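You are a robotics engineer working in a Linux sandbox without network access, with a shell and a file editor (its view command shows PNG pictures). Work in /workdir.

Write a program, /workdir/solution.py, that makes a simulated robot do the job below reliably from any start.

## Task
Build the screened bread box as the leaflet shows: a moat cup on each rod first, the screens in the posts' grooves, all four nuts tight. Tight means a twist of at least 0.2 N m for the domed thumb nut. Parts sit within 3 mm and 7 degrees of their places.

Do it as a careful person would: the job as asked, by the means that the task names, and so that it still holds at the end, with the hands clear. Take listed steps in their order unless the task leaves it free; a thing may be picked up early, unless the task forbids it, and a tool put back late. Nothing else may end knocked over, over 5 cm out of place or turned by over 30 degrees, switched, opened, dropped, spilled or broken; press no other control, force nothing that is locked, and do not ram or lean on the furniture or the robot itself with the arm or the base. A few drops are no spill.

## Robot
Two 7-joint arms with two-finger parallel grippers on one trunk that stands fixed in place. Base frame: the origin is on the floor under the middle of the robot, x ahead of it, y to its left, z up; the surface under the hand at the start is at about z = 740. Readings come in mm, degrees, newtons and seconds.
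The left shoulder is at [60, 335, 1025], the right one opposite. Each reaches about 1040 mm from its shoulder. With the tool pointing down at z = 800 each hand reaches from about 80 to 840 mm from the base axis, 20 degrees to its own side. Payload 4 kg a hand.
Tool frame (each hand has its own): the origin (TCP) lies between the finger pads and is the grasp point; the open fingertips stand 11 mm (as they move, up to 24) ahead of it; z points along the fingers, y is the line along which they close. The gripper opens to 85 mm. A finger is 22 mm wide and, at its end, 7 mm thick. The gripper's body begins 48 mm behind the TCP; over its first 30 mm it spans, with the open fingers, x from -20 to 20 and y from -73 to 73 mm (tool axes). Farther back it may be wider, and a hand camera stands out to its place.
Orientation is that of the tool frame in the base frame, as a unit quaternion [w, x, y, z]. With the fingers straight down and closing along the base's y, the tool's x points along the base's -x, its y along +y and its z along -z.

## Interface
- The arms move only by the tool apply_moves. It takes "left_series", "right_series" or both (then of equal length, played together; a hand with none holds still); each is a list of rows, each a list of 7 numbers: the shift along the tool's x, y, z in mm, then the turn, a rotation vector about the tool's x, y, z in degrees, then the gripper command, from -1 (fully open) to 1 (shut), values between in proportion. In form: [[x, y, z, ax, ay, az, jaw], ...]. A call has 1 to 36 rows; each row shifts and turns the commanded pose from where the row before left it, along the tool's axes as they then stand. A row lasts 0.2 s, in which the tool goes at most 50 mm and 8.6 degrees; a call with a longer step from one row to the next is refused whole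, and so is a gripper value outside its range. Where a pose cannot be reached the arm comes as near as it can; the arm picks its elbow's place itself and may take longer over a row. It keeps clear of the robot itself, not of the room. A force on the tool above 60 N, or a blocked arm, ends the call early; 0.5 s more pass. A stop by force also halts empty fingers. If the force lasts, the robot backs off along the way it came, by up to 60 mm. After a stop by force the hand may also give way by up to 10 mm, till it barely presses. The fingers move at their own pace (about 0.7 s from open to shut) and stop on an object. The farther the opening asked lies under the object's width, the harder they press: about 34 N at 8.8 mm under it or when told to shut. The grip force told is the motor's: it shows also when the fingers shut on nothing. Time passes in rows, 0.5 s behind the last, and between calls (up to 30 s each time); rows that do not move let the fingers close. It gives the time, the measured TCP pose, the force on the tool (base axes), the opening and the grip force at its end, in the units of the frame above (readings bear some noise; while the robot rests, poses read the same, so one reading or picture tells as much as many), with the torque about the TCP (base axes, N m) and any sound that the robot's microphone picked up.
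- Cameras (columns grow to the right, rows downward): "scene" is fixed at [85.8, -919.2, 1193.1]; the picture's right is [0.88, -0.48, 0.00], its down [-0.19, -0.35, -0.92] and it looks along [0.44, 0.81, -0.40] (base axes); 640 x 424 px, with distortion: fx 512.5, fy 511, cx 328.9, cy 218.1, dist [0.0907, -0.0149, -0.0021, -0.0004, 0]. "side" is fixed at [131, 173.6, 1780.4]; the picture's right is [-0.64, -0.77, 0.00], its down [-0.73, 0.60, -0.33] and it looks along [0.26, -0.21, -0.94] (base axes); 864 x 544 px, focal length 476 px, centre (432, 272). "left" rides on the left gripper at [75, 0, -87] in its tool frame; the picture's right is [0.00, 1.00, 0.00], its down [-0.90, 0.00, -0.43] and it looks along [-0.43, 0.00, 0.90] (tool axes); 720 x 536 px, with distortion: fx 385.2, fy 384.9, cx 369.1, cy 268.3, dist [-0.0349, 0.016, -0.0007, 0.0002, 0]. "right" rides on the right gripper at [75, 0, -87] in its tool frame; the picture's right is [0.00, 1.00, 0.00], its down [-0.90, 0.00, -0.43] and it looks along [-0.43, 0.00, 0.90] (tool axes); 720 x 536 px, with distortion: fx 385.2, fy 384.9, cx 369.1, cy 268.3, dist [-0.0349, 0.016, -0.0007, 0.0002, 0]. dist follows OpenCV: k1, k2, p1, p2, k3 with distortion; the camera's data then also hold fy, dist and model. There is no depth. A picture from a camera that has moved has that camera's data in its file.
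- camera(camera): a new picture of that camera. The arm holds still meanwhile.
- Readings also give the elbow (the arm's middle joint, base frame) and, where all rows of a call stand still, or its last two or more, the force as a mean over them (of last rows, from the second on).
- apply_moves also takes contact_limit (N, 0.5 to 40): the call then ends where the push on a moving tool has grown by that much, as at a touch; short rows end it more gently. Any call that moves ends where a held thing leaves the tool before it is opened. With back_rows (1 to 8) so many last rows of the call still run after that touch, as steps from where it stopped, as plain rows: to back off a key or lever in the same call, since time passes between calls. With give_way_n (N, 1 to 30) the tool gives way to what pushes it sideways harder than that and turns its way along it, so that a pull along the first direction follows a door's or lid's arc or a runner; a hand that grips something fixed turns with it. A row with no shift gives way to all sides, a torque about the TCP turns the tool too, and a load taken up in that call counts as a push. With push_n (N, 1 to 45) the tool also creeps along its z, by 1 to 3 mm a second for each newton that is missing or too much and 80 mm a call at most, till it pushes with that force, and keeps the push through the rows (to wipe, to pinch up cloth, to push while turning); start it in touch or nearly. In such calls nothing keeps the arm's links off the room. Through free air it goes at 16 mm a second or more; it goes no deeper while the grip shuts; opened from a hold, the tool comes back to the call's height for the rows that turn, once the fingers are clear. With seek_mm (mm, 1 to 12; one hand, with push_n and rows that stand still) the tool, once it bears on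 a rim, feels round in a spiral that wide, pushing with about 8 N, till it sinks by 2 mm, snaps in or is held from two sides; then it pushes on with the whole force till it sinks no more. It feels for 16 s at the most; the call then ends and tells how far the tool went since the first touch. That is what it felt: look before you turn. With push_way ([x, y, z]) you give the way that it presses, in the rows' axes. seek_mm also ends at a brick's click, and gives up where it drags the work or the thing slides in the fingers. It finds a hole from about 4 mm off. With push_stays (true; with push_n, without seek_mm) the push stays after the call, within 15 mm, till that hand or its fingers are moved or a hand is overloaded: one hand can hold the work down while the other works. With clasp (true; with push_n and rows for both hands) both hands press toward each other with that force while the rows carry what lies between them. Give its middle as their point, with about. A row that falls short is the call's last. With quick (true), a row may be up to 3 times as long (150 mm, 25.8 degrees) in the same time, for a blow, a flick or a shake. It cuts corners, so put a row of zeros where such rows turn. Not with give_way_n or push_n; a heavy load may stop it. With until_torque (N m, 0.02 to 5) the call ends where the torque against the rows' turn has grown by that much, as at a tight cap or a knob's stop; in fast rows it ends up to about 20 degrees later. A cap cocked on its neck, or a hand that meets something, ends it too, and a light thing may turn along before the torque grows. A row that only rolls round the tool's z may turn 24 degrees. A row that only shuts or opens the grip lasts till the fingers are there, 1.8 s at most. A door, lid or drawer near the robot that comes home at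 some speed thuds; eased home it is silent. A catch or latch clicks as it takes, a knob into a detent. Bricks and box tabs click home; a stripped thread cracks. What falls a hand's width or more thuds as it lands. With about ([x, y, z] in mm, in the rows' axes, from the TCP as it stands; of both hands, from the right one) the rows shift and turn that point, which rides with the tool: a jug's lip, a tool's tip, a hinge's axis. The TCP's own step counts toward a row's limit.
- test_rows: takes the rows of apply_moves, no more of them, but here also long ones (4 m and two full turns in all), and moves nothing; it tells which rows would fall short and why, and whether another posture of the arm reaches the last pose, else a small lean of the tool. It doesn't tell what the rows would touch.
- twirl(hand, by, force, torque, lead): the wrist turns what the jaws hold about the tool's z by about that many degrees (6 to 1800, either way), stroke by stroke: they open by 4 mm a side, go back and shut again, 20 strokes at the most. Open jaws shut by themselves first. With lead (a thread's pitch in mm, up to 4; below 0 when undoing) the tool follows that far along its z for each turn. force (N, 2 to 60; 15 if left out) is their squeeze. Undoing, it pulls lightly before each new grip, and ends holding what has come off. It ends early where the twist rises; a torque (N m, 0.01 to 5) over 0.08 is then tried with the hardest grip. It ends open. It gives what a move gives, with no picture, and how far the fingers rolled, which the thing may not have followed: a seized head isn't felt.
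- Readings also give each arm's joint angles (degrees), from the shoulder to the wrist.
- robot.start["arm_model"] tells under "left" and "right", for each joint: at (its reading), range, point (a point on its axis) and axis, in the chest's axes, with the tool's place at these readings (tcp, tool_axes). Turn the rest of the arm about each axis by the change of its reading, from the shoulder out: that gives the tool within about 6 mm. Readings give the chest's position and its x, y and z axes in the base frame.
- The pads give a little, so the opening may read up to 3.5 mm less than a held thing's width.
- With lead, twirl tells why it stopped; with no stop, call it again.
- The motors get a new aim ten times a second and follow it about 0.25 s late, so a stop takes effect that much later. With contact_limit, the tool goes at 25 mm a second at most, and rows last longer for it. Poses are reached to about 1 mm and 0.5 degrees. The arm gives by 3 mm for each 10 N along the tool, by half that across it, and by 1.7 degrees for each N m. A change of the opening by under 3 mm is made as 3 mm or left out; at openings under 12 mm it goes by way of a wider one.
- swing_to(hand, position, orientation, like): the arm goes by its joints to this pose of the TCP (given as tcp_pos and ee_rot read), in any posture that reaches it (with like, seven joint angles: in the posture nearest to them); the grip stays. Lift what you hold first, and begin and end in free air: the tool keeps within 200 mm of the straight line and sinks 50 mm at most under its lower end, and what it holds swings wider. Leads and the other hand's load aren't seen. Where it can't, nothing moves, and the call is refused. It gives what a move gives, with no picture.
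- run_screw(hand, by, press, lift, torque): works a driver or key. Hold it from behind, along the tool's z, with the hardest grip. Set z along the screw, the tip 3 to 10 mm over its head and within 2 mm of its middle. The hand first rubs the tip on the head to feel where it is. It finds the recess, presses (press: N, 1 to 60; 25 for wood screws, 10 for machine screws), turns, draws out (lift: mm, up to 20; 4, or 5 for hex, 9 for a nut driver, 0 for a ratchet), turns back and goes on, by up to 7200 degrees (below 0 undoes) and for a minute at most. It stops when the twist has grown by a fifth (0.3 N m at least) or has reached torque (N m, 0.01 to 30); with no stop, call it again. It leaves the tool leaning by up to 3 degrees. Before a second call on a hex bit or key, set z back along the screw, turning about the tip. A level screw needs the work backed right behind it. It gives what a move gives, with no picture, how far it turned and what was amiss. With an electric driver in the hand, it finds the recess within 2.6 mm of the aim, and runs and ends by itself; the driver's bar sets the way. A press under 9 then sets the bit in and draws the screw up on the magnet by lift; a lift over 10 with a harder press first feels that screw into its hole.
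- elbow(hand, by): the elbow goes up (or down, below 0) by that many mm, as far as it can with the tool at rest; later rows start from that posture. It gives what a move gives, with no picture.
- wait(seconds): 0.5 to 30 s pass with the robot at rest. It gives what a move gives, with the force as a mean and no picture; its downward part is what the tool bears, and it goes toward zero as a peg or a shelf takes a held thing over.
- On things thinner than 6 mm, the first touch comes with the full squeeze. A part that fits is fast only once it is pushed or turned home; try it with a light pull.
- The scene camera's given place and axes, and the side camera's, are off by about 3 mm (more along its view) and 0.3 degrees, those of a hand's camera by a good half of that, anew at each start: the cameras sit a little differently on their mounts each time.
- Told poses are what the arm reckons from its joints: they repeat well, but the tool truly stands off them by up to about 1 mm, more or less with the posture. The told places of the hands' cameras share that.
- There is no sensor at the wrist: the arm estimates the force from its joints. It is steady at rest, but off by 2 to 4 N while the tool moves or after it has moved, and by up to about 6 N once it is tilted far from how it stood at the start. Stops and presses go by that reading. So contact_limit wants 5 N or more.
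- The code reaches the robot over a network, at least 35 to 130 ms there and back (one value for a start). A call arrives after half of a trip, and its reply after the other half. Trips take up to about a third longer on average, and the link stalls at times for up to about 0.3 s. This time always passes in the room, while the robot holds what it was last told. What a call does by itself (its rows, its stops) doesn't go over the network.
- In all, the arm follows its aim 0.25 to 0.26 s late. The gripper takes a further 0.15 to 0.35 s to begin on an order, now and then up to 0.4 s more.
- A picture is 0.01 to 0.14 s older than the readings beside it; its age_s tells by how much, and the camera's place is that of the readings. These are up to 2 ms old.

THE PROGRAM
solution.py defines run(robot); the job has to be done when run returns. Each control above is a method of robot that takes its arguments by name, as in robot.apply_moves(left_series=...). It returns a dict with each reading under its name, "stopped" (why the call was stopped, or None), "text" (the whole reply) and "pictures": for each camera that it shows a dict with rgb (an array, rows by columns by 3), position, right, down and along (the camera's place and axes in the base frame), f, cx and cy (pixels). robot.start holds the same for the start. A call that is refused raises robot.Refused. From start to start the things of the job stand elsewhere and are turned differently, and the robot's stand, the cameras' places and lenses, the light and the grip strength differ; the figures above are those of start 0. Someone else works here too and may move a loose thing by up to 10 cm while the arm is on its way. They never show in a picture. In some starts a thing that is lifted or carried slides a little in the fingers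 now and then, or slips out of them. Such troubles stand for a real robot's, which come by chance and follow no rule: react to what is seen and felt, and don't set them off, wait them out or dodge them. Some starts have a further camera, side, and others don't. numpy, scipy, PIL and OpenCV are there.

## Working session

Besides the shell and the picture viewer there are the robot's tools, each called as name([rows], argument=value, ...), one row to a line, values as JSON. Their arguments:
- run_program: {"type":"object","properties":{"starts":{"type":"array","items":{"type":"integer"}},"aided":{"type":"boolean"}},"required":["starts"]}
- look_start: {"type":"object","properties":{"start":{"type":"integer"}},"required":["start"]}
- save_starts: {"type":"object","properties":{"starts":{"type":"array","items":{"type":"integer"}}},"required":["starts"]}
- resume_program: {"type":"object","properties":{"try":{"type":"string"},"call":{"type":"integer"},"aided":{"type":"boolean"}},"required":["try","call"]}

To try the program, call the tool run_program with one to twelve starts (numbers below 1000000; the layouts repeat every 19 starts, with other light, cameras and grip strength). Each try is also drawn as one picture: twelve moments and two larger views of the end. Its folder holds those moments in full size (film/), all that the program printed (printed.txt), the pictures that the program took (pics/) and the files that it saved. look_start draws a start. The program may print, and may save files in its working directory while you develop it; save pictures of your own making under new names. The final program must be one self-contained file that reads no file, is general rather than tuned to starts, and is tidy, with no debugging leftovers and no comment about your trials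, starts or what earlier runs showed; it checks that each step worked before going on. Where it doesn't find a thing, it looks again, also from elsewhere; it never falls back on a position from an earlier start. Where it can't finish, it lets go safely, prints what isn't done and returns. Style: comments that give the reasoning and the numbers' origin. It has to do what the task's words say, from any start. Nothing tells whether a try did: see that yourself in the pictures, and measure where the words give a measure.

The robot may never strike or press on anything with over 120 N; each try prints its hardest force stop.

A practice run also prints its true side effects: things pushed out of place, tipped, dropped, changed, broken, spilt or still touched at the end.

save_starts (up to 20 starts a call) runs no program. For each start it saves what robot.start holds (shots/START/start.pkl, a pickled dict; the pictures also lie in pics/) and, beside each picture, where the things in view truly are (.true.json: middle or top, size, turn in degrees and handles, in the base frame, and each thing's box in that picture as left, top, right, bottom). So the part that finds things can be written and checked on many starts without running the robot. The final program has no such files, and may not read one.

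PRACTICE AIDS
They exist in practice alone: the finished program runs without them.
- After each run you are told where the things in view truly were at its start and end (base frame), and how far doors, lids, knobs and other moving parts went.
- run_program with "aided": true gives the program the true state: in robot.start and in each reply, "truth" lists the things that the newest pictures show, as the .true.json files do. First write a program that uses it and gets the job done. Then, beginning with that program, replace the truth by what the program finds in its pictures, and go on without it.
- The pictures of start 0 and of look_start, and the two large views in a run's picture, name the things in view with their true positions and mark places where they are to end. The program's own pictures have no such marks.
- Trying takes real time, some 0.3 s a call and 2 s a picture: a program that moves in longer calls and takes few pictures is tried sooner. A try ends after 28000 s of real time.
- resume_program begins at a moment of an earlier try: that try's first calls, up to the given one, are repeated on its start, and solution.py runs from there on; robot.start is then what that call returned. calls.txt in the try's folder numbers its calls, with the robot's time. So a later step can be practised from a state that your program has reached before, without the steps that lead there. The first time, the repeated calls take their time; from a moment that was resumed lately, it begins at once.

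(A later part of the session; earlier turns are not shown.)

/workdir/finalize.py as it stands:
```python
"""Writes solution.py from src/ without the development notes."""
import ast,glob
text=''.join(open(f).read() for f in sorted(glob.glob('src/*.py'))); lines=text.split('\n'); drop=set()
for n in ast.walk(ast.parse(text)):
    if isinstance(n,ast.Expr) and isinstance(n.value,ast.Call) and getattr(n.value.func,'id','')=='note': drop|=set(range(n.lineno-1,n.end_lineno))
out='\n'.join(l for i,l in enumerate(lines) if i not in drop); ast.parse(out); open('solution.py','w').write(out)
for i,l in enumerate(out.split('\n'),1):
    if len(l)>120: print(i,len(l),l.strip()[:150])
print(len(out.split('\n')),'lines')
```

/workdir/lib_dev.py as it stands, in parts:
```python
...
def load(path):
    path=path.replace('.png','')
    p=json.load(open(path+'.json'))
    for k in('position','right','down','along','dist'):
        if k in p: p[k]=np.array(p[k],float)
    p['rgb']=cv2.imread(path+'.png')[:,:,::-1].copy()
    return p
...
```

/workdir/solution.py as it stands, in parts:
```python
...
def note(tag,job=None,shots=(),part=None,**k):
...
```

```bash
cd /workdir; for s in 92 82 76; do echo == $s; grep -n -A60 "what=floor" runs/049_start$s/notes.txt | grep -v "view found\|sunk\|Traceback\|File\|~~\|\^\^" | cut -c1-190 | head -40; done
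```

```text
== 92
64: 166 p64 t365 c124 way what=floor board arm=left at=[632. 160. 762.] seat=None to=[ 600.    0. 1140.] worth=-6
65- 171 p65 t395 c124 close near=[('plin', 377, (0.59)), ('floo', 276, (0.78)), ('roof', 274, (0.51)), ('long', 7, (0.51)), ('long', 95, (0.64)), ('post', 327, (0.63)), ('post', 410, (0.52))
66- 182 p66 t412 c125 measure match=[(65, (0.61))] built=[0.0] at=[635.4 152.2 959.2] tilt=3.0 true-est=[-3.4  0.5] foot=953.0 plinth=[1.4 1.8]
68- 183 p66 t415 c125 way what=over arm=right worth=-1
69- 189 p69 t422 c125 measure match=[(245, (0.57)), (48, (0.67)), (225, (0.67))] built=[0.0, 0.0, 0.0] at=[ 602.9   -7.5 1134.5] tilt=3.2 true-est=[ 1.1 -0.1] foot=1129.0 plinth=[1.4 1.8]
70- 196 p70 t437 c125 measure match=[(79, (0.64))] built=[0.0] at=[ 603.4  -10.9 1139.7] tilt=6.5 true-est=[0.5 3.6] foot=1128.0 plinth=[1.4 1.8]
72- 197 p70 t440 c125 way what=over arm=left worth=1
73- 203 p73 t449 c126 measure match=[(219, (0.62)), (68, (0.72)), (57, (0.63))] built=[0.0, 0.0, 0.0] at=[ 759.8   -3.2 1140.4] tilt=0.5 true-est=[0.3 2.2] foot=1139.0 plinth=[1.4 1.8]
74- 210 p74 t465 c126 measure match=[(45, (0.68))] built=[0.0] at=[ 750.6  -10.2 1139.3] tilt=0.5 true-est=[2.4 3.3] foot=1139.0 plinth=[1.4 1.8]
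77- 214 p76 t475 c127 measure match=[(38, (0.65)), (224, (0.67))] built=[(0.69), (0.72)] at=[589.  -98.2 954.5] tilt=0.7 true-est=[2.  1.2] foot=953.0 plinth=[1.7 1.5]
78- 217 p78 t478 c128 measure match=[(38, (0.59)), (240, (0.64))] built=[(0.69), (0.73)] at=[598.8 -99.6 925.6] tilt=0.4 true-est=[2.2 0.6] foot=924.0 plinth=[1.7 1.7]
79- 217 p78 t478 c128 line miss=[-0.58  0.16 -0.45  0.48  0.07  0.04] offset=0.68
80- 221 p80 t483 c129 measure match=[(38, (0.59)), (253, (0.6))] built=[(0.69), (0.71)] at=[598.9 -99.5 910.7] tilt=0.6 true-est=[2.1 1.4] foot=909.0 plinth=[1.7 1.7]
81- 221 p80 t483 c129 down height=122.6 force=[5.1, -0.3, 3.4]
82- 225 p82 t492 c130 measure match=[(90, (0.67)), (258, (0.55))] built=[(0.7), (0.71)] at=[597.9 -99.6 905. ] tilt=1.7 true-est=[3.1 0.4] foot=902.0 plinth=[1.4 1.3]
83- 225 p82 t492 c130 down felt=117.2
84- 225 p82 t492 c130 straighten turned=-8.5 room=-14
85- 230 p84 t498 c130 measure match=[(92, (0.64)), (259, (0.51))] built=[(0.69), (0.72)] at=[597.9 -99.2 905. ] tilt=1.7 true-est=[3.1 1.1] foot=901.0 plinth=[1.2 1.3]
86- 234 p86 t505 c131 measure match=[(91, (0.68)), (287, (0.57))] built=[(0.62), (0.64)] at=[598.6 -99.8 824.7] tilt=0.1 true-est=[3.4 1.8] foot=820.0 plinth=[1.2 1.6]
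87- 234 p86 t505 c131 down slid=36.8 force=[3.1, -0.1, 3.1]
88- 244 p88 t520 c132 measure match=[(290, (0.7)), (301, (0.62))] built=[(0.64), (0.64)] at=[ 599.6 -100.4  787.9] tilt=0.3 true-est=[1.4 1.4] foot=788.0 plinth=[1.7 1.6]
89- 244 p88 t520 c132 seated miss=[-0.2  0.8 -0.2] turned=0.1 tilt=0.2
92-    try: _run(r)
95-    job.build()
98-    self.fit_part(step)
101-    if job.seated[FLOORS]: job.free_hands(); raise _Done('floor done')
103-<run_path>._Done: floor done
104-
== 82
60: 151 p62 t330 c111 way what=floor board arm=left at=[604. 227. 762.] seat=0 to=[549. -41. 788.] worth=-9
61- 155 p63 t351 c111 close near=[('plin', 335, (0.6)), ('floo', 279, (0.75)), ('roof', 284, (0.51)), ('long', 7, (0.49)), ('long', 85, (0.64)), ('post', 157, (0.54)), ('post', 367, (0.63)),
62- 161 p63 t362 c112 FORCED a=-8
63- 167 p64 t370 c112 measure match=[(83, (0.65))] built=[0.0] at=[605.6 231.4 960. ] tilt=3.8 true-est=[ 13.5 -13.8] foot=951.0 plinth=[-0.3  0.6]
66- 171 p66 t379 c113 measure match=[(112, (0.58)), (263, (0.37))] built=[(0.69), (0.69)] at=[548.8 -46.6 960.6] tilt=3.8 true-est=[15.2 -6.8] foot=951.0 plinth=[-0.5  0.3]
67- 174 p68 t383 c114 measure match=[(122, (0.59)), (274, (0.44))] built=[(0.71), (0.69)] at=[560.2 -45.8 927.5] tilt=0.7 true-est=[ 3.9 -3.3] foot=920.0 plinth=[-0.6  0.2]
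68- 174 p68 t383 c114 line miss=[10.55 -5.62  1.55 -0.7  -0.22  3.37] offset=19.58
69- 177 p70 t385 c115 measure match=[(133, (0.57)), (288, (0.53))] built=[(0.71), (0.72)] at=[551.2 -42.1 926.6] tilt=0.1 true-est=[ 1.8 -0.9] foot=921.0 plinth=[-0.7  0.2]
70- 177 p70 t385 c115 line miss=[ 1.48 -1.95  0.87 -0.15 -0.04  1.5 ] offset=5.92
71- 180 p72 t388 c116 measure match=[(93, (0.56)), (295, (0.63))] built=[(0.73), (0.71)] at=[552.5 -41.5 923.7] tilt=1.1 true-est=[-0.5  0.6] foot=921.0 plinth=[-0.4  0.2]
72- 180 p72 t388 c116 line miss=[ 3.06 -1.27 -2.16  1.08 -0.23  1.37] offset=6.44
73- 183 p74 t390 c117 measure match=[(92, (0.61)), (295, (0.64))] built=[(0.73), (0.72)] at=[549.6 -40.3 923.7] tilt=0.9 true-est=[-0.6  0.4] foot=921.0 plinth=[-0.5  0.2]
74- 183 p74 t390 c117 line miss=[ 0.07 -0.19 -2.21  0.93  0.06 -0.17] offset=0.79
75- 187 p76 t395 c118 measure match=[(98, (0.58)), (302, (0.59))] built=[(0.73), (0.71)] at=[548.6 -39.3 908.6] tilt=1.0 true-est=[0.2 0.3] foot=907.0 plinth=[-0.3  0. ]
76- 187 p76 t395 c118 down height=120.6 force=[-5.4, 0.9, 1.0]
77- 191 p78 t404 c119 measure match=[(111, (0.62)), (305, (0.64))] built=[(0.71), (0.71)] at=[548.5 -39.  900.6] tilt=1.5 true-est=[0.5 0.1] foot=897.0 plinth=[-0.3  0.2]
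78- 191 p78 t404 c119 down felt=112.7
79- 191 p78 t404 c119 straighten turned=10.1 room=8
80- 196 p80 t410 c120 measure match=[(46, (0.55)), (309, (0.66))] built=[(0.71), (0.69)] at=[548.5 -39.1 891.8] tilt=5.8 true-est=[0.6 0.7] foot=880.0 plinth=[-0.4  0.4]
81- 200 p82 t417 c121 measure match=[(50, (0.54)), (296, (0.6))] built=[(0.59), (0.62)] at=[549.4 -39.1 823.5] tilt=0.5 true-est=[0.6 0.1] foot=822.0 plinth=[-0.4  0.3]
82- 200 p82 t417 c121 down slid=35.5 force=[-6.5, 0.1, -0.5]
83- 210 p84 t433 c122 measure match=[(307, (0.75)), (307, (0.64))] built=[(0.58), (0.61)] at=[549.2 -40.2 787.7] tilt=0.1 true-est=[-0.2  0.2] foot=788.0 plinth=[-0.3  0.4]
84- 210 p84 t433 c122 seated miss=[ 0.7 -0.1 -0.3] turned=0.0 tilt=0.3
87-    try: _run(r)
90-    job.build()
93-    self.fit_part(step)
96-    if job.seated[FLOORS]: job.free_hands(); raise _Done('floor done')
98-<run_path>._Done: floor done
99-
== 76
58: 149 p60 t343 c108 way what=floor board arm=left at=[541. 232. 762.] seat=0 to=[511. -40. 788.] worth=-12
59- 154 p61 t364 c109 close near=[('plin', 345, (0.69)), ('floo', 278, (0.82)), ('roof', 279, (0.64)), ('long', 129, (0.72)), ('long', 8, (0.47)), ('post', 319, (0.72)), ('post', 326, (0.71)
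60- 160 p61 t375 c109 FORCED a=8
61- 166 p62 t383 c109 measure match=[(100, (0.74))] built=[0.0] at=[536.5 227.2 959.1] tilt=3.4 true-est=[-11.6  -4.6] foot=951.0 plinth=[-0.2 -1.2]
64- 170 p64 t392 c110 measure match=[(46, (0.76)), (269, (0.64))] built=[(0.74), (0.77)] at=[495.8 -46.6 952.5] tilt=0.6 true-est=[-0.8 -2.3] foot=953.0 plinth=[ 0.1 -1.2]
65- 173 p66 t395 c111 measure match=[(71, (0.76)), (290, (0.74))] built=[(0.75), (0.8)] at=[508.4 -40.8 927.2] tilt=0.4 true-est=[ 1.6 -1.3] foot=925.0 plinth=[ 0.3 -1.3]
66- 173 p66 t395 c111 line miss=[-1.37 -1.06  1.22 -0.44  0.   -0.56] offset=3.03
67- 176 p68 t397 c112 measure match=[(75, (0.74)), (290, (0.73))] built=[(0.77), (0.79)] at=[510.1 -39.9 926.7] tilt=0.1 true-est=[ 0.9 -1.2] foot=926.0 plinth=[ 0.2 -1.1]
68- 176 p68 t397 c112 line miss=[ 0.28  0.05  0.66 -0.09  0.1  -0.14] offset=0.62
69- 180 p70 t402 c113 measure match=[(71, (0.76)), (297, (0.68))] built=[(0.78), (0.77)] at=[510.1 -39.7 910.7] tilt=0.4 true-est=[ 0.9 -0.3] foot=909.0 plinth=[ 0.3 -1.1]
70- 180 p70 t402 c113 down height=122.6 force=[3.6, -2.8, -1.4]
71- 184 p72 t412 c114 measure match=[(70, (0.73)), (312, (0.64))] built=[(0.75), (0.8)] at=[510.4 -40.2 902.5] tilt=0.4 true-est=[ 0.6 -0.8] foot=901.0 plinth=[ 0.6 -1. ]
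72- 184 p72 t412 c114 down felt=114.5
73- 184 p72 t412 c114 straighten turned=-9.0 room=11
74- 189 p74 t419 c115 measure match=[(49, (0.72)), (306, (0.7))] built=[(0.74), (0.78)] at=[507.6 -39.5 890.7] tilt=6.3 true-est=[ 1.3 -0.8] foot=878.0 plinth=[ 0.9 -0.6]
75- 193 p76 t426 c116 measure match=[(45, (0.64)), (299, (0.68))] built=[(0.62), (0.74)] at=[510.1 -39.5 831.1] tilt=2.4 true-est=[ 1.  -0.7] foot=826.0 plinth=[ 1.  -0.9]
76- 193 p76 t426 c116 down slid=43.1 force=[-1.0, -4.4, -2.7]
77- 196 p78 t430 c117 measure match=[(48, (0.63)), (298, (0.68))] built=[(0.62), (0.74)] at=[510.4 -39.4 825.8] tilt=0.2 true-est=[ 1.7 -0.6] foot=825.0 plinth=[ 0.7 -1.1]
78- 196 p78 t430 c117 down slid=37.7 force=[-0.7, -5.2, -1.2]
79- 206 p80 t446 c118 measure match=[(304, (0.78)), (309, (0.73))] built=[(0.66), (0.69)] at=[510.6 -39.9 787.6] tilt=0.1 true-est=[ 0.4 -1.1] foot=788.0 plinth=[ 0.9 -0.7]
80- 206 p80 t446 c118 seated miss=[ 0.6  0.4 -0.5] turned=0.1 tilt=0.2
83-    try: _run(r)
86-    job.build()
89-    self.fit_part(step)
92-    if job.seated[FLOORS]: job.free_hands(); raise _Done('floor done')
94-<run_path>._Done: floor done
95-
```

```bash
cd /workdir; cat > pitch.py <<'E'
import pickle,sys,numpy as np
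from scipy.spatial.transform import Rotation as R
np.set_printoptions(suppress=True,linewidth=220,precision=1)
for a in sys.argv[1:]:
    run,a,b=a.split(':'); L=pickle.load(open(f'runs/{run}/log.pkl','rb')); st={}; print(run)
    for i,(n,k,r) in enumerate(L[:int(b)+1]):
        st.update(r)
        if i<int(a) or n=='camera': continue
        h=k.get('hand') or ('left' if 'left_series' in k else 'right'); w,x,y,z=st[h+'_ee_rot']; M=R.from_quat([x,y,z,w]).as_matrix()
        print(i,h[0],np.array(st[h+'_tcp_pos']),f'bear{np.degrees(np.arctan2(M[1,2],M[0,2])):.1f} pitch{np.degrees(np.arcsin(M[2,2])):.1f} roll{np.degrees(np.arcsin(M[2,0])):.1f} w{st[h+"_width"]} g{st[h+"_grasp_force"]}',np.array(st[h+'_force']).round(),np.array(st[h+'_ft_torque']).round(1),(r.get('stopped') or '')[:30])
E
python pitch.py 049_start92:218:236 049_start82:184:203 049_start76:177:199
```

```text
049_start92
218 l [594.2 -13.3 915.9] bear-79.5 pitch-0.8 roll0.2 w12.2 g26.4 [ 5. -0.  3.] [ 0.7 -0.  -0.8] stopped in row 11 (left hand):
219 l [594.2 -13.2 915.9] bear-79.5 pitch-0.8 roll0.2 w12.2 g26.2 [ 5. -0.  3.] [ 0.6  0.1 -0.9] stopped in row 3 (left hand): 
222 l [594.4 -13.4 915.5] bear-79.8 pitch-1.0 roll0.3 w12.2 g27.0 [ 5. -2.  2.] [ 0.6  0.  -0.8] 
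223 l [594.3 -13.2 908.7] bear-79.8 pitch-1.0 roll0.3 w12.2 g26.9 [ 6. -1.  3.] [ 0.7  0.  -0.8] 
226 l [594.3 -13.2 909. ] bear-79.8 pitch-0.6 roll0.1 w16.8 g0.1 [6. 0. 3.] [ 0.5  0.  -0.9] 
227 l [594.1 -12.8 909.4] bear-88.0 pitch-1.0 roll0.3 w16.8 g0.1 [4. 0. 2.] [ 0.4 -0.1 -0.8] 
228 l [594.2 -12.7 908.8] bear-87.9 pitch-1.3 roll0.2 w12.2 g26.9 [3. 0. 3.] [ 0.5 -0.  -0.7] 
231 l [594.2 -13.2 846.1] bear-87.2 pitch-2.9 roll0.2 w12.2 g26.8 [ 2. -0.  3.] [ 0.4 -0.  -0.4] 
232 l [594.3 -13.  830.8] bear-87.2 pitch-2.9 roll0.2 w12.2 g26.8 [ 3. -0.  3.] [ 0.7 -0.  -0.5] 
235 l [593.9 -13.2 831.1] bear-86.9 pitch-2.6 roll-0.1 w19.9 g0.2 [ 2. -0.  3.] [ 0.5  0.  -0.3] 
236 l [593.9 -15.5 819.6] bear-87.3 pitch-10.5 roll0.2 w19.9 g0.0 [3. 0. 2.] [ 0.3  0.  -0.4] 
049_start82
184 l [571.2  76.8 915.4] bear-108.8 pitch-1.6 roll-0.5 w12.7 g32.6 [-6. -0. -2.] [-0.  -0.1  0.9] stopped in row 10 (left hand):
185 l [571.3  76.7 914.8] bear-108.8 pitch-1.4 roll-0.8 w13.2 g32.6 [-5.  1.  1.] [0.1 0.1 0.5] stopped in row 3 (left hand): 
188 l [571.2  76.5 914.8] bear-109.1 pitch-1.9 roll-0.5 w12.7 g32.7 [-5. -0. -3.] [ 0.  -0.   0.5] 
189 l [571.1  76.9 909.5] bear-109.1 pitch-1.9 roll-0.5 w12.7 g32.6 [-5.  1. -3.] [-0.  -0.3  0.8] 
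192 l [571.2  77.  909.3] bear-109.1 pitch-1.9 roll-0.5 w16.3 g0.0 [-6.  1. -2.] [-0.4  0.   0.7] 
193 l [570.7  77.1 909.5] bear-98.7 pitch-1.9 roll-0.2 w16.3 g0.0 [-6. -0. -2.] [-0.2 -0.1  0.9] 
194 l [570.8  77.  908.6] bear-98.8 pitch-2.3 roll-0.2 w13.2 g32.7 [-6. -0. -1.] [-0.  -0.1  0.7] 
197 l [572.3  77.7 844.7] bear-98.9 pitch2.9 roll-0.1 w13.2 g32.7 [-5. -2. -1.] [ 0.  -0.2  0.8] 
198 l [572.1  78.  829.4] bear-98.8 pitch2.8 roll-0.1 w13.2 g32.6 [-6.  0. -0.] [ 0.1 -0.1  0.8] 
201 l [572.1  77.9 829.9] bear-98.8 pitch3.3 roll-0.1 w19.7 g0.0 [-6. -0. -2.] [-0.4  0.2  0.8] 
202 l [572.1  75.9 821.6] bear-98.7 pitch-11.4 roll0.0 w19.9 g0.6 [-4. -1.  2.] [ 0.  -0.2  0.6] 
203 l [572.2  73.6 813.5] bear-98.7 pitch-17.3 roll0.2 w26.4 g0.2 [-4.  1. -1.] [ 0.1 -0.2  0.4] 
049_start76
177 l [509.2  76.8 915.5] bear-81.3 pitch0.3 roll0.2 w12.9 g30.6 [ 2. -3. -1.] [ 0.   0.2 -0. ] stopped in row 11 (left hand):
178 l [509.2  76.9 915.4] bear-81.2 pitch0.7 roll0.1 w12.9 g30.7 [ 4. -3. -1.] [-0.2  0.3 -0.2] stopped in row 3 (left hand): 
181 l [509.2  76.  915.5] bear-81.2 pitch0.4 roll0.6 w12.9 g30.4 [ 2. -4. -5.] [-0.2  0.2  0. ] 
182 l [509.6  76.1 908.1] bear-81.2 pitch0.4 roll0.5 w12.9 g30.9 [ 1. -2. -4.] [0.  0.2 0.2] 
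185 l [509.4  76.  907.3] bear-81.2 pitch0.0 roll0.3 w17.2 g2.4 [ 1. -3. -8.] [-0.2  0.2 -0.1] 
186 l [509.1  76.7 907.6] bear-89.8 pitch0.0 roll0.1 w17.2 g2.5 [ 3. -4. -8.] [-0.2  0.2 -0.1] 
187 l [509.2  76.  908.7] bear-89.8 pitch-0.7 roll0.0 w14.0 g30.5 [ 3. -4. -5.] [ 0.2  0.4 -0.1] 
190 l [511.3  77.1 847.4] bear-90.0 pitch4.8 roll0.9 w13.3 g30.8 [ 1. -5. -0.] [0.3 0.2 0.1] 
191 l [511.3  77.4 831.7] bear-90.0 pitch4.8 roll0.9 w13.3 g30.6 [-1. -4. -3.] [-0.1  0.1  0.4] 
194 l [512.   77.3 830.9] bear-90.0 pitch2.4 roll0.2 w13.3 g31.0 [-1. -5. -1.] [0.1 0.2 0.3] 
197 l [512.1  77.3 831.3] bear-90.0 pitch2.3 roll0.3 w19.5 g0.0 [ 1. -4. -2.] [-0.2  0.2  0.1] 
198 l [513.   74.5 820.9] bear-90.1 pitch-10.6 roll0.3 w19.5 g0.0 [ 2. -3. -0.] [ 0.   0.3 -0.2] 
199 l [512.8  72.8 814.2] bear-90.0 pitch-17.0 roll0.2 w26.1 g1.1 [ 2. -2. -3.] [-0.1  0.2 -0. ] 
```

```bash
cd /workdir; python finalize.py; python lint.py | tail -5; grep -c "note(" solution.py; diff final_048.txt solution.py; md5sum solution.py; cp solution.py final_050.txt; rm -rf src_050; cp -r src src_050
```

```text
2267 lines
undefined beyond top
undefined height top
undefined yaws top
undefined step top
undefined way top
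0
1809a1810,1823
>     def straighten(self):
>         """A floor board that has turned in the fingers would bring the level wrist down beside its
>         planned way. So on the rods it rests on the lower finger while the hand turns back."""
>         arm, part, width, pose = self.arm, self.part, self.grip.width, self.part.pose
>         turned = wrap(yaw_of(pose) - yaw_of(arm.link.pose @ part.link.expected))
>         way_down = [(arm.aim, width), (self.aim_at(self.step.short), width)]
>         if abs(turned) > 2 and room(way_down, self.job.obstacles(part)) < 8:
>             tcp = shift(*arm.aim[:3, 3])
>             arm.grip(width + 4)
>             arm.go(tcp @ turn(Z, turned) @ inv(tcp) @ arm.aim, degrees=1)
>             arm.grasp(part, width)
>             part.link = Link(inv(arm.link.pose) @ pose, part.link.spread)
>             self.measure()
> 
1856a1871,1872
>             if self.step is FLOORS:
>                 self.straighten()
ee59c1162991bd7fd8b0e5fb2d20c56b  solution.py
```

run_program(starts=[98,99])

```text
start 98: the program ran to its end; ended at 2481 s after 1112 calls; force stops 0; side effects: none; picture: runs/050_start98/film.png
truly, at the start (base frame, mm): bread box plinth middle [571.0, -56.0, 831.0], turned -91.0 degrees; rimmed floor board middle [578.0, 235.0, 768.0], turned -79.0 degrees; green roof board middle [590.0, -305.0, 769.0], turned -86.0 degrees; moat cup middle [399.0, -157.0, 756.0], turned 71.0 degrees; grooved post middle [468.0, -277.0, 792.0], turned -92.0 degrees; moat cup middle [359.0, -296.0, 756.0], turned -86.0 degrees; grooved post middle [336.0, -167.0, 792.0], turned 99.0 degrees; moat cup middle [320.0, -391.0, 756.0], turned -79.0 degrees; grooved post middle [424.0, -275.0, 792.0], turned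 10.0 degrees; moat cup middle [520.0, -466.0, 756.0], turned 162.0 degrees; grooved post middle [432.0, -417.0, 792.0], turned -156.0 degrees; long fly screen middle [425.0, 271.0, 798.0], turned -89.0 degrees; long fly screen middle [391.0, 270.0, 798.0], turned -89.0 degrees; short fly screen middle [357.0, 270.0, 798.0], turned -89.0 degrees; short fly screen middle [323.0, 269.0, 798.0], turned -89.0 degrees; domed thumb nut middle [387.0, 5.0, 750.0], turned -47.0 degrees
truly, at the end (base frame, mm): bread box plinth middle [572.0, -56.0, 831.0], turned -91.0 degrees; rimmed floor board middle [572.0, -56.0, 794.0], turned -92.0 degrees; green roof board middle [572.0, -55.0, 908.0], turned -92.0 degrees; moat cup middle [504.0, 36.0, 772.0], turned 83.0 degrees; grooved post middle [639.0, -147.0, 848.0], turned 88.0 degrees; moat cup middle [644.0, 33.0, 772.0], turned -83.0 degrees; grooved post middle [645.0, 33.0, 848.0], turned 178.0 degrees; moat cup middle [499.0, -144.0, 772.0], turned -65.0 degrees; grooved post middle [499.0, -143.0, 848.0], turned -1.0 degrees; moat cup middle [640.0, -148.0, 772.0], turned 158.0 degrees; grooved post middle [504.0, 36.0, 848.0], turned -91.0 degrees; long fly screen middle [502.0, -53.0, 848.0], turned -92.0 degrees; long fly screen middle [642.0, -57.0, 848.0], turned -92.0 degrees; short fly screen middle [569.0, -145.0, 848.0], turned 179.0 degrees; short fly screen middle [574.0, 35.0, 848.0], turned 178.0 degrees; domed thumb nut middle [500.0, -144.0, 919.0], turned -86.0 degrees
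The bread box is built.

start 99: the program ran to its end; ended at 2555 s after 1143 calls; force stops 0; side effects: none; picture: runs/050_start99/film.png
truly, at the start (base frame, mm): bread box plinth middle [616.0, 0.0, 831.0], turned 178.0 degrees; rimmed floor board middle [644.0, 240.0, 768.0], turned -93.0 degrees; green roof board middle [621.0, -239.0, 769.0], turned -95.0 degrees; moat cup middle [421.0, -109.0, 756.0], turned -125.0 degrees; grooved post middle [465.0, -189.0, 792.0], turned -111.0 degrees; moat cup middle [392.0, -220.0, 756.0], turned -81.0 degrees; grooved post middle [462.0, -244.0, 792.0], turned 85.0 degrees; moat cup middle [394.0, -305.0, 756.0], turned -99.0 degrees; grooved post middle [473.0, -306.0, 792.0], turned -18.0 degrees; moat cup middle [411.0, -417.0, 756.0], turned -93.0 degrees; grooved post middle [559.0, -398.0, 792.0], turned 163.0 degrees; long fly screen middle [487.0, 294.0, 798.0], turned -88.0 degrees; long fly screen middle [453.0, 293.0, 798.0], turned -88.0 degrees; short fly screen middle [419.0, 292.0, 798.0], turned -88.0 degrees; short fly screen middle [385.0, 291.0, 798.0], turned -88.0 degrees; domed thumb nut middle [458.0, 131.0, 750.0], turned 45.0 degrees
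truly, at the end (base frame, mm): bread box plinth middle [616.0, -1.0, 831.0], turned 177.0 degrees; rimmed floor board middle [616.0, -1.0, 794.0], turned 177.0 degrees; green roof board middle [616.0, -2.0, 908.0], turned 177.0 degrees; moat cup middle [709.0, 64.0, 772.0], turned -102.0 degrees; grooved post middle [709.0, 64.0, 848.0], turned 175.0 degrees; moat cup middle [522.0, -66.0, 772.0], turned -73.0 degrees; grooved post middle [703.0, -75.0, 848.0], turned 87.0 degrees; moat cup middle [702.0, -76.0, 772.0], turned -127.0 degrees; grooved post middle [522.0, -67.0, 848.0], turned -4.0 degrees; moat cup middle [529.0, 73.0, 772.0], turned -99.0 degrees; grooved post middle [529.0, 73.0, 848.0], turned -93.0 degrees; long fly screen middle [618.0, 68.0, 848.0], turned -3.0 degrees; long fly screen middle [612.0, -71.0, 848.0], turned 178.0 degrees; short fly screen middle [525.0, 4.0, 848.0], turned -93.0 degrees; short fly screen middle [705.0, -5.0, 848.0], turned -92.0 degrees; domed thumb nut middle [702.0, -75.0, 919.0], turned 11.0 degrees
Trouble: the cup on its side is not where it was.
The bread box is built.
```

```bash
cd /workdir; md5sum solution.py final_050.txt; ls runs | tail -4
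```

```text
ee59c1162991bd7fd8b0e5fb2d20c56b  solution.py
ee59c1162991bd7fd8b0e5fb2d20c56b  final_050.txt
049_start82
049_start92
050_start98
050_start99
```

View /workdir/runs/050_start99/film.png

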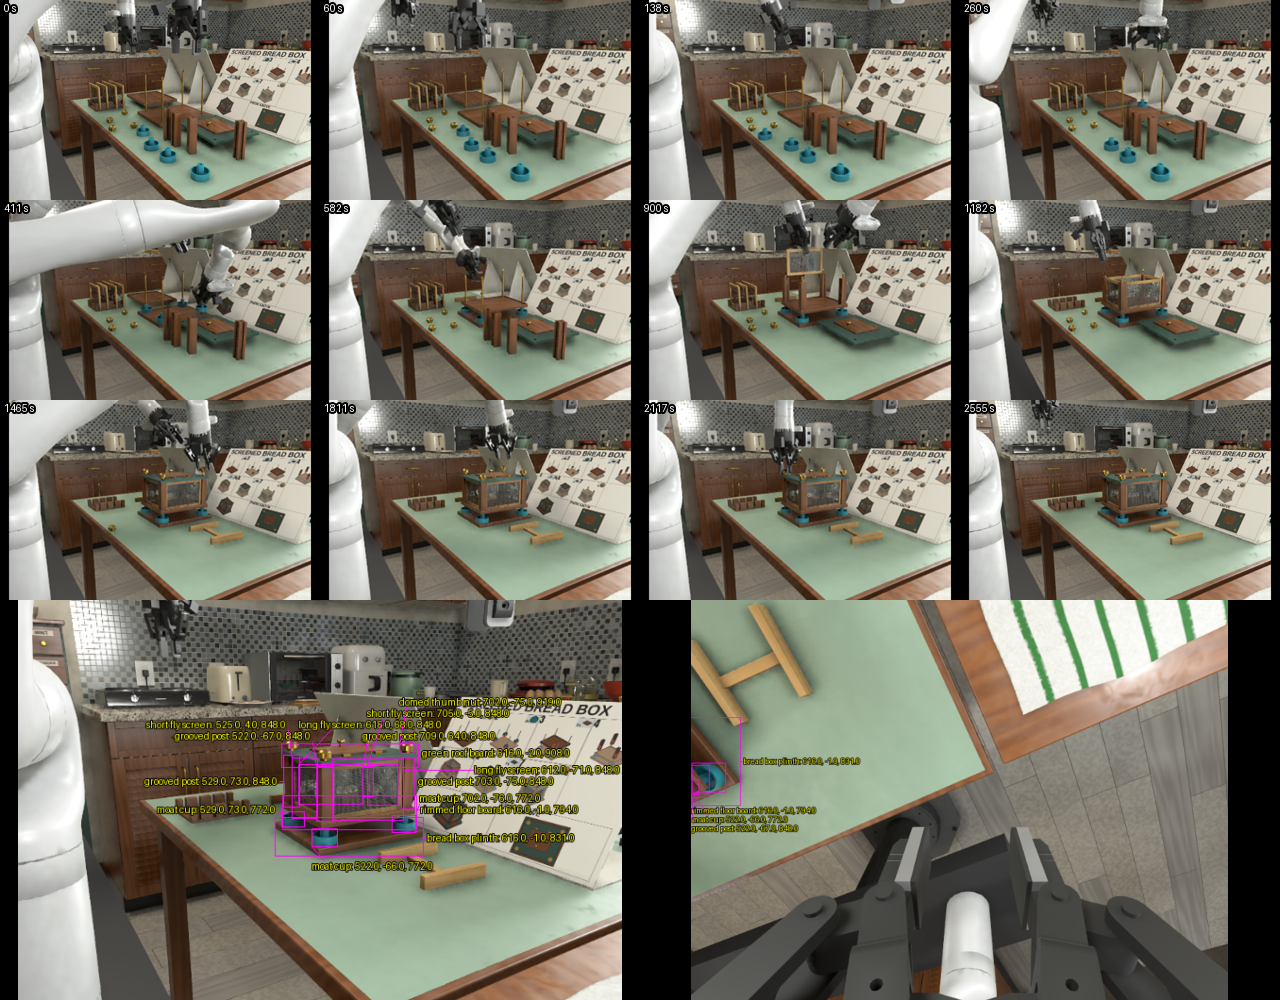

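```bash
cd /workdir; sed -n 25,100p runs/050_start99/calls.txt | awk '{printf "%s %s %s; ", $1,$2,substr($4,1,5)}'; echo; ls runs/050_start99/pics/*.png | head -40 | xargs -n1 basename | tr '\n' ' '; echo; cat mont.py | head -20
```

```text
25 60.0 camer; 26 62.9 apply; 27 63.0 camer; 28 64.9 apply; 29 65.0 camer; 30 67.7 apply; 31 67.8 camer; 32 102.8 swing; 33 107.3 swing; 34 108.7 apply; 35 108.7 camer; 36 110.7 apply; 37 113.0 apply; 38 115.3 apply; 39 119.9 swing; 40 128.6 swing; 41 129.4 apply; 42 129.4 camer; 43 132.1 apply; 44 132.2 camer; 45 135.1 apply; 46 135.1 camer; 47 138.1 apply; 48 138.1 camer; 49 140.8 apply; 50 140.8 camer; 51 144.3 apply; 52 144.4 camer; 53 148.9 swing; 54 157.5 swing; 55 158.2 apply; 56 158.2 camer; 57 160.9 apply; 58 161.0 camer; 59 163.7 apply; 60 163.8 camer; 61 166.8 apply; 62 166.9 camer; 63 169.6 apply; 64 169.6 camer; 65 172.4 apply; 66 172.4 camer; 67 207.6 swing; 68 212.2 swing; 69 213.5 apply; 70 213.6 camer; 71 215.2 apply; 72 217.5 apply; 73 218.9 apply; 74 220.2 apply; 75 222.3 apply; 76 222.3 camer; 77 227.2 apply; 78 232.9 swing; 79 232.9 camer; 80 233.0 camer; 81 235.3 apply; 82 235.3 camer; 83 235.4 camer; 84 238.5 apply; 85 238.5 camer; 86 238.6 camer; 87 246.1 apply; 88 248.0 apply; 89 248.0 camer; 90 248.1 camer; 91 249.5 apply; 92 251.8 apply; 93 253.3 apply; 94 253.3 camer; 95 253.4 camer; 96 259.7 swing; 97 263.8 swing; 98 265.6 apply; 99 265.7 camer; 100 267.4 apply; 
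000_left.png 000_right.png 000_scene.png 000_side.png 010_left.png 012_left.png 015_left.png 017_left.png 019_left.png 022_left.png 028_right.png 030_right.png 033_right.png 035_right.png 037_right.png 040_right.png 046_left.png 055_left.png 057_left.png 059_left.png 062_left.png 064_left.png 066_left.png 072_right.png 074_right.png 076_right.png 079_right.png 081_right.png 083_right.png 088_left.png 095_left.png 099_left.png 100_right.png 102_left.png 103_right.png 105_left.png 106_right.png 1094_left.png 1096_left.png 1101_right.png 
import sys,cv2,numpy as np
# usage: mont.py out cols scale files...
out,cols,sc=sys.argv[1],int(sys.argv[2]),float(sys.argv[3])
ims=[]
for f in sys.argv[4:]:
    i=cv2.imread(f)
    i=cv2.resize(i,None,fx=sc,fy=sc,interpolation=cv2.INTER_CUBIC if sc>1 else cv2.INTER_AREA)
    cv2.putText(i,f.split('/')[-1],(5,18),0,0.6,(0,255,255),2); ims.append(i)
H=max(i.shape[0] for i in ims);W=max(i.shape[1] for i in ims)
rows=-(-len(ims)//cols)
M=np.zeros((rows*H,cols*W,3),np.uint8)
for k,i in enumerate(ims): M[k//cols*H:k//cols*H+i.shape[0],k%cols*W:k%cols*W+i.shape[1]]=i
cv2.imwrite(out,M)
```

View /workdir/runs/050_start98/film.png

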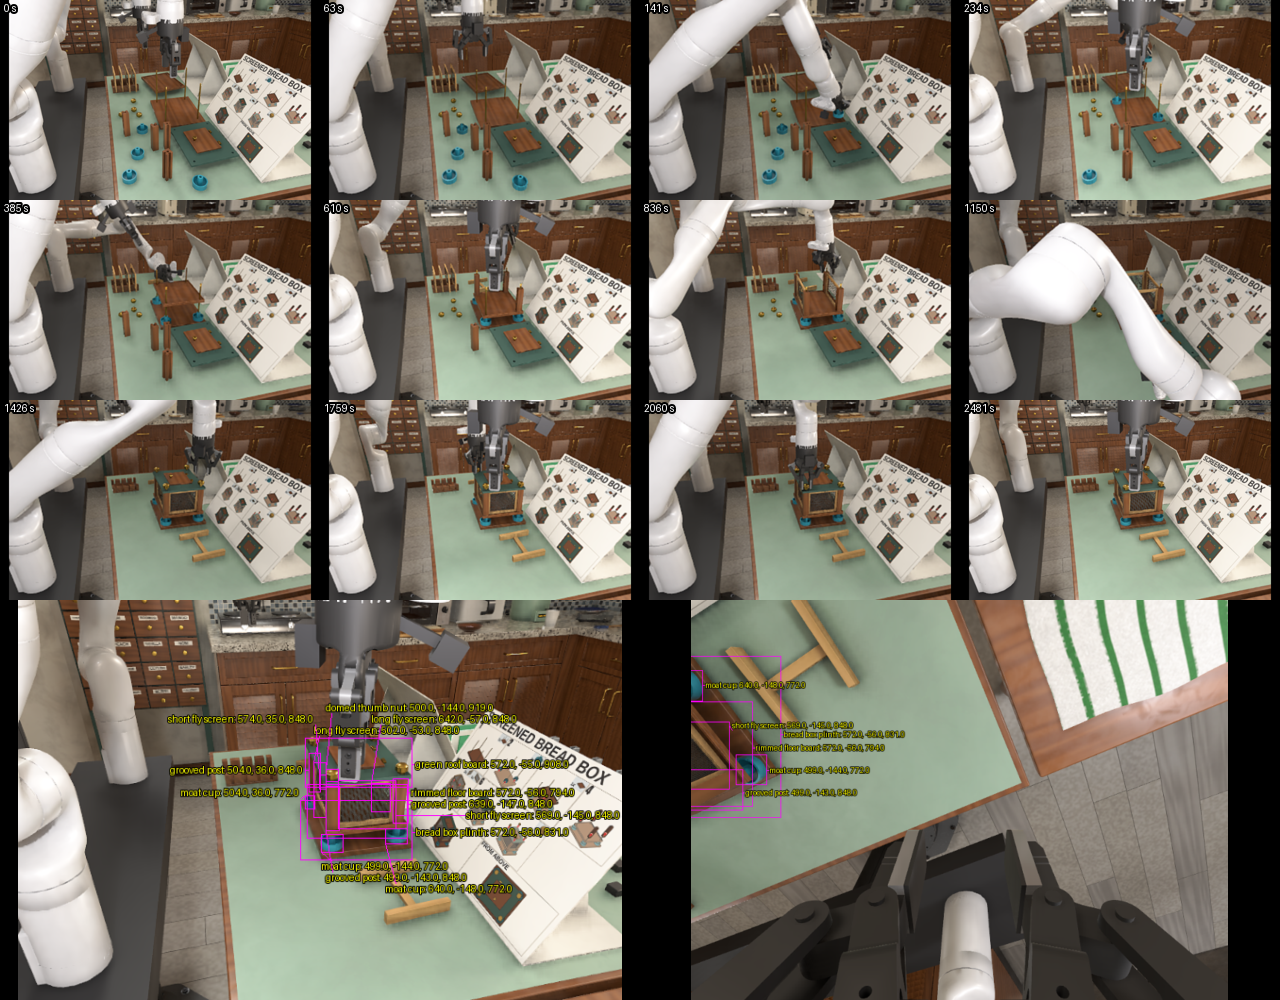

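```bash
cd /workdir; python mont.py v1.png 3 0.6 runs/050_start99/pics/012_left.png runs/050_start99/pics/046_left.png runs/050_start99/pics/057_left.png
```

```text
(no output)
```

View /workdir/v1.png

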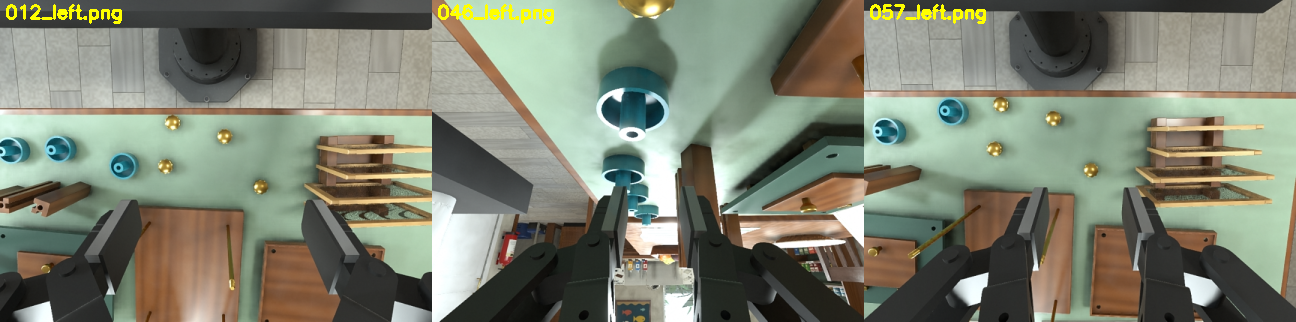

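```bash
cd /workdir; cmp solution.py runs/050_start99/solution.py && echo same-as-run; grep -n -i -E "open\(|pickle|truth|note\(|\.load|imread|start [0-9]|trial|debug|earlier run" solution.py; grep -n "^import\|^from\|print(" solution.py; sed -n 1,22p solution.py; for s in 88 89 90 91 92 93 94 95 96 97; do echo "-- $s: $(sort runs/048_start$s/printed.txt | uniq -c | sed 's/^ *//' | tr '\n' '|' | cut -c1-330)"; done
```

```text
same-as-run
7:import collections
8:import functools
9:import itertools
11:import cv2
12:import numpy as np
13:from scipy.linalg import block_diag
14:from scipy.spatial.transform import Rotation
2263:            print(f'Trouble: {trouble}.')
2266:    print(f'Not done: {job.undone()}.' if job.undone() else 'The bread box is built.')
"""Builds the screened bread box: cups, floor, posts, screens, roof, nuts.

Lengths are in mm and angles in degrees, in the base frame unless a comment says otherwise.
Every part goes the same way: find it, plan grip and path, look again from close by, take it,
line it up with its seat as both hand cameras see it, feel it down, let go, and look at the result.
"""
import collections
import functools
import itertools

import cv2
import numpy as np
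from scipy.linalg import block_diag
from scipy.spatial.transform import Rotation

X, Y, Z = np.eye(3)


class Trouble(Exception):
    """A step did not work out; the text says what was seen or felt."""


-- 88: 1 The bread box is built.|
-- 89: 1 Not done: 1 x nut to fit, 4 x nut to tighten.|1 Trouble: the left hand did not arrive: stopped in row 4 (left hand): the held thing left the tool; the commanded pose is now the measured one.|2 Trouble: the right hand did not arrive: stopped in row 4 (right hand): the held thing left the tool; the commanded pose is now the meas
-- 90: 1 The bread box is built.|
-- 91: 1 The bread box is built.|
-- 92: 1 Not done: 2 x long screen to fit, 2 x short screen to fit, 1 x roof to fit, 4 x nut to fit, 4 x nut to tighten.|1 Trouble: the long screen is not where it was.|9 Trouble: there is no way for a long screen to its seat.|
-- 93: 1 The bread box is built.|1 Trouble: a fallen post is no longer where it was.|1 Trouble: the fallen post is not where it was.|1 Trouble: the fingers shut to 0.0 mm on the cup.|1 Trouble: the left hand did not arrive: stopped in row 4 (left hand): the held thing left the tool; the commanded pose is now the measured one.|
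-- 94: 1 The bread box is built.|1 Trouble: the nut is not where it was.|
-- 95: 1 The bread box is built.|1 Trouble: the nut is not where it was.|1 Trouble: the right hand did not arrive: stopped in row 5 (right hand): the held thing left the tool; the commanded pose is now the measured one.|
-- 96: 1 The bread box is built.|
-- 97: 1 The bread box is built.|1 Trouble: the left hand did not arrive: stopped in row 7 (left hand): the held thing left the tool; the commanded pose is now the measured one.|2 Trouble: there is no way for a cup upside down to its seat.|
```

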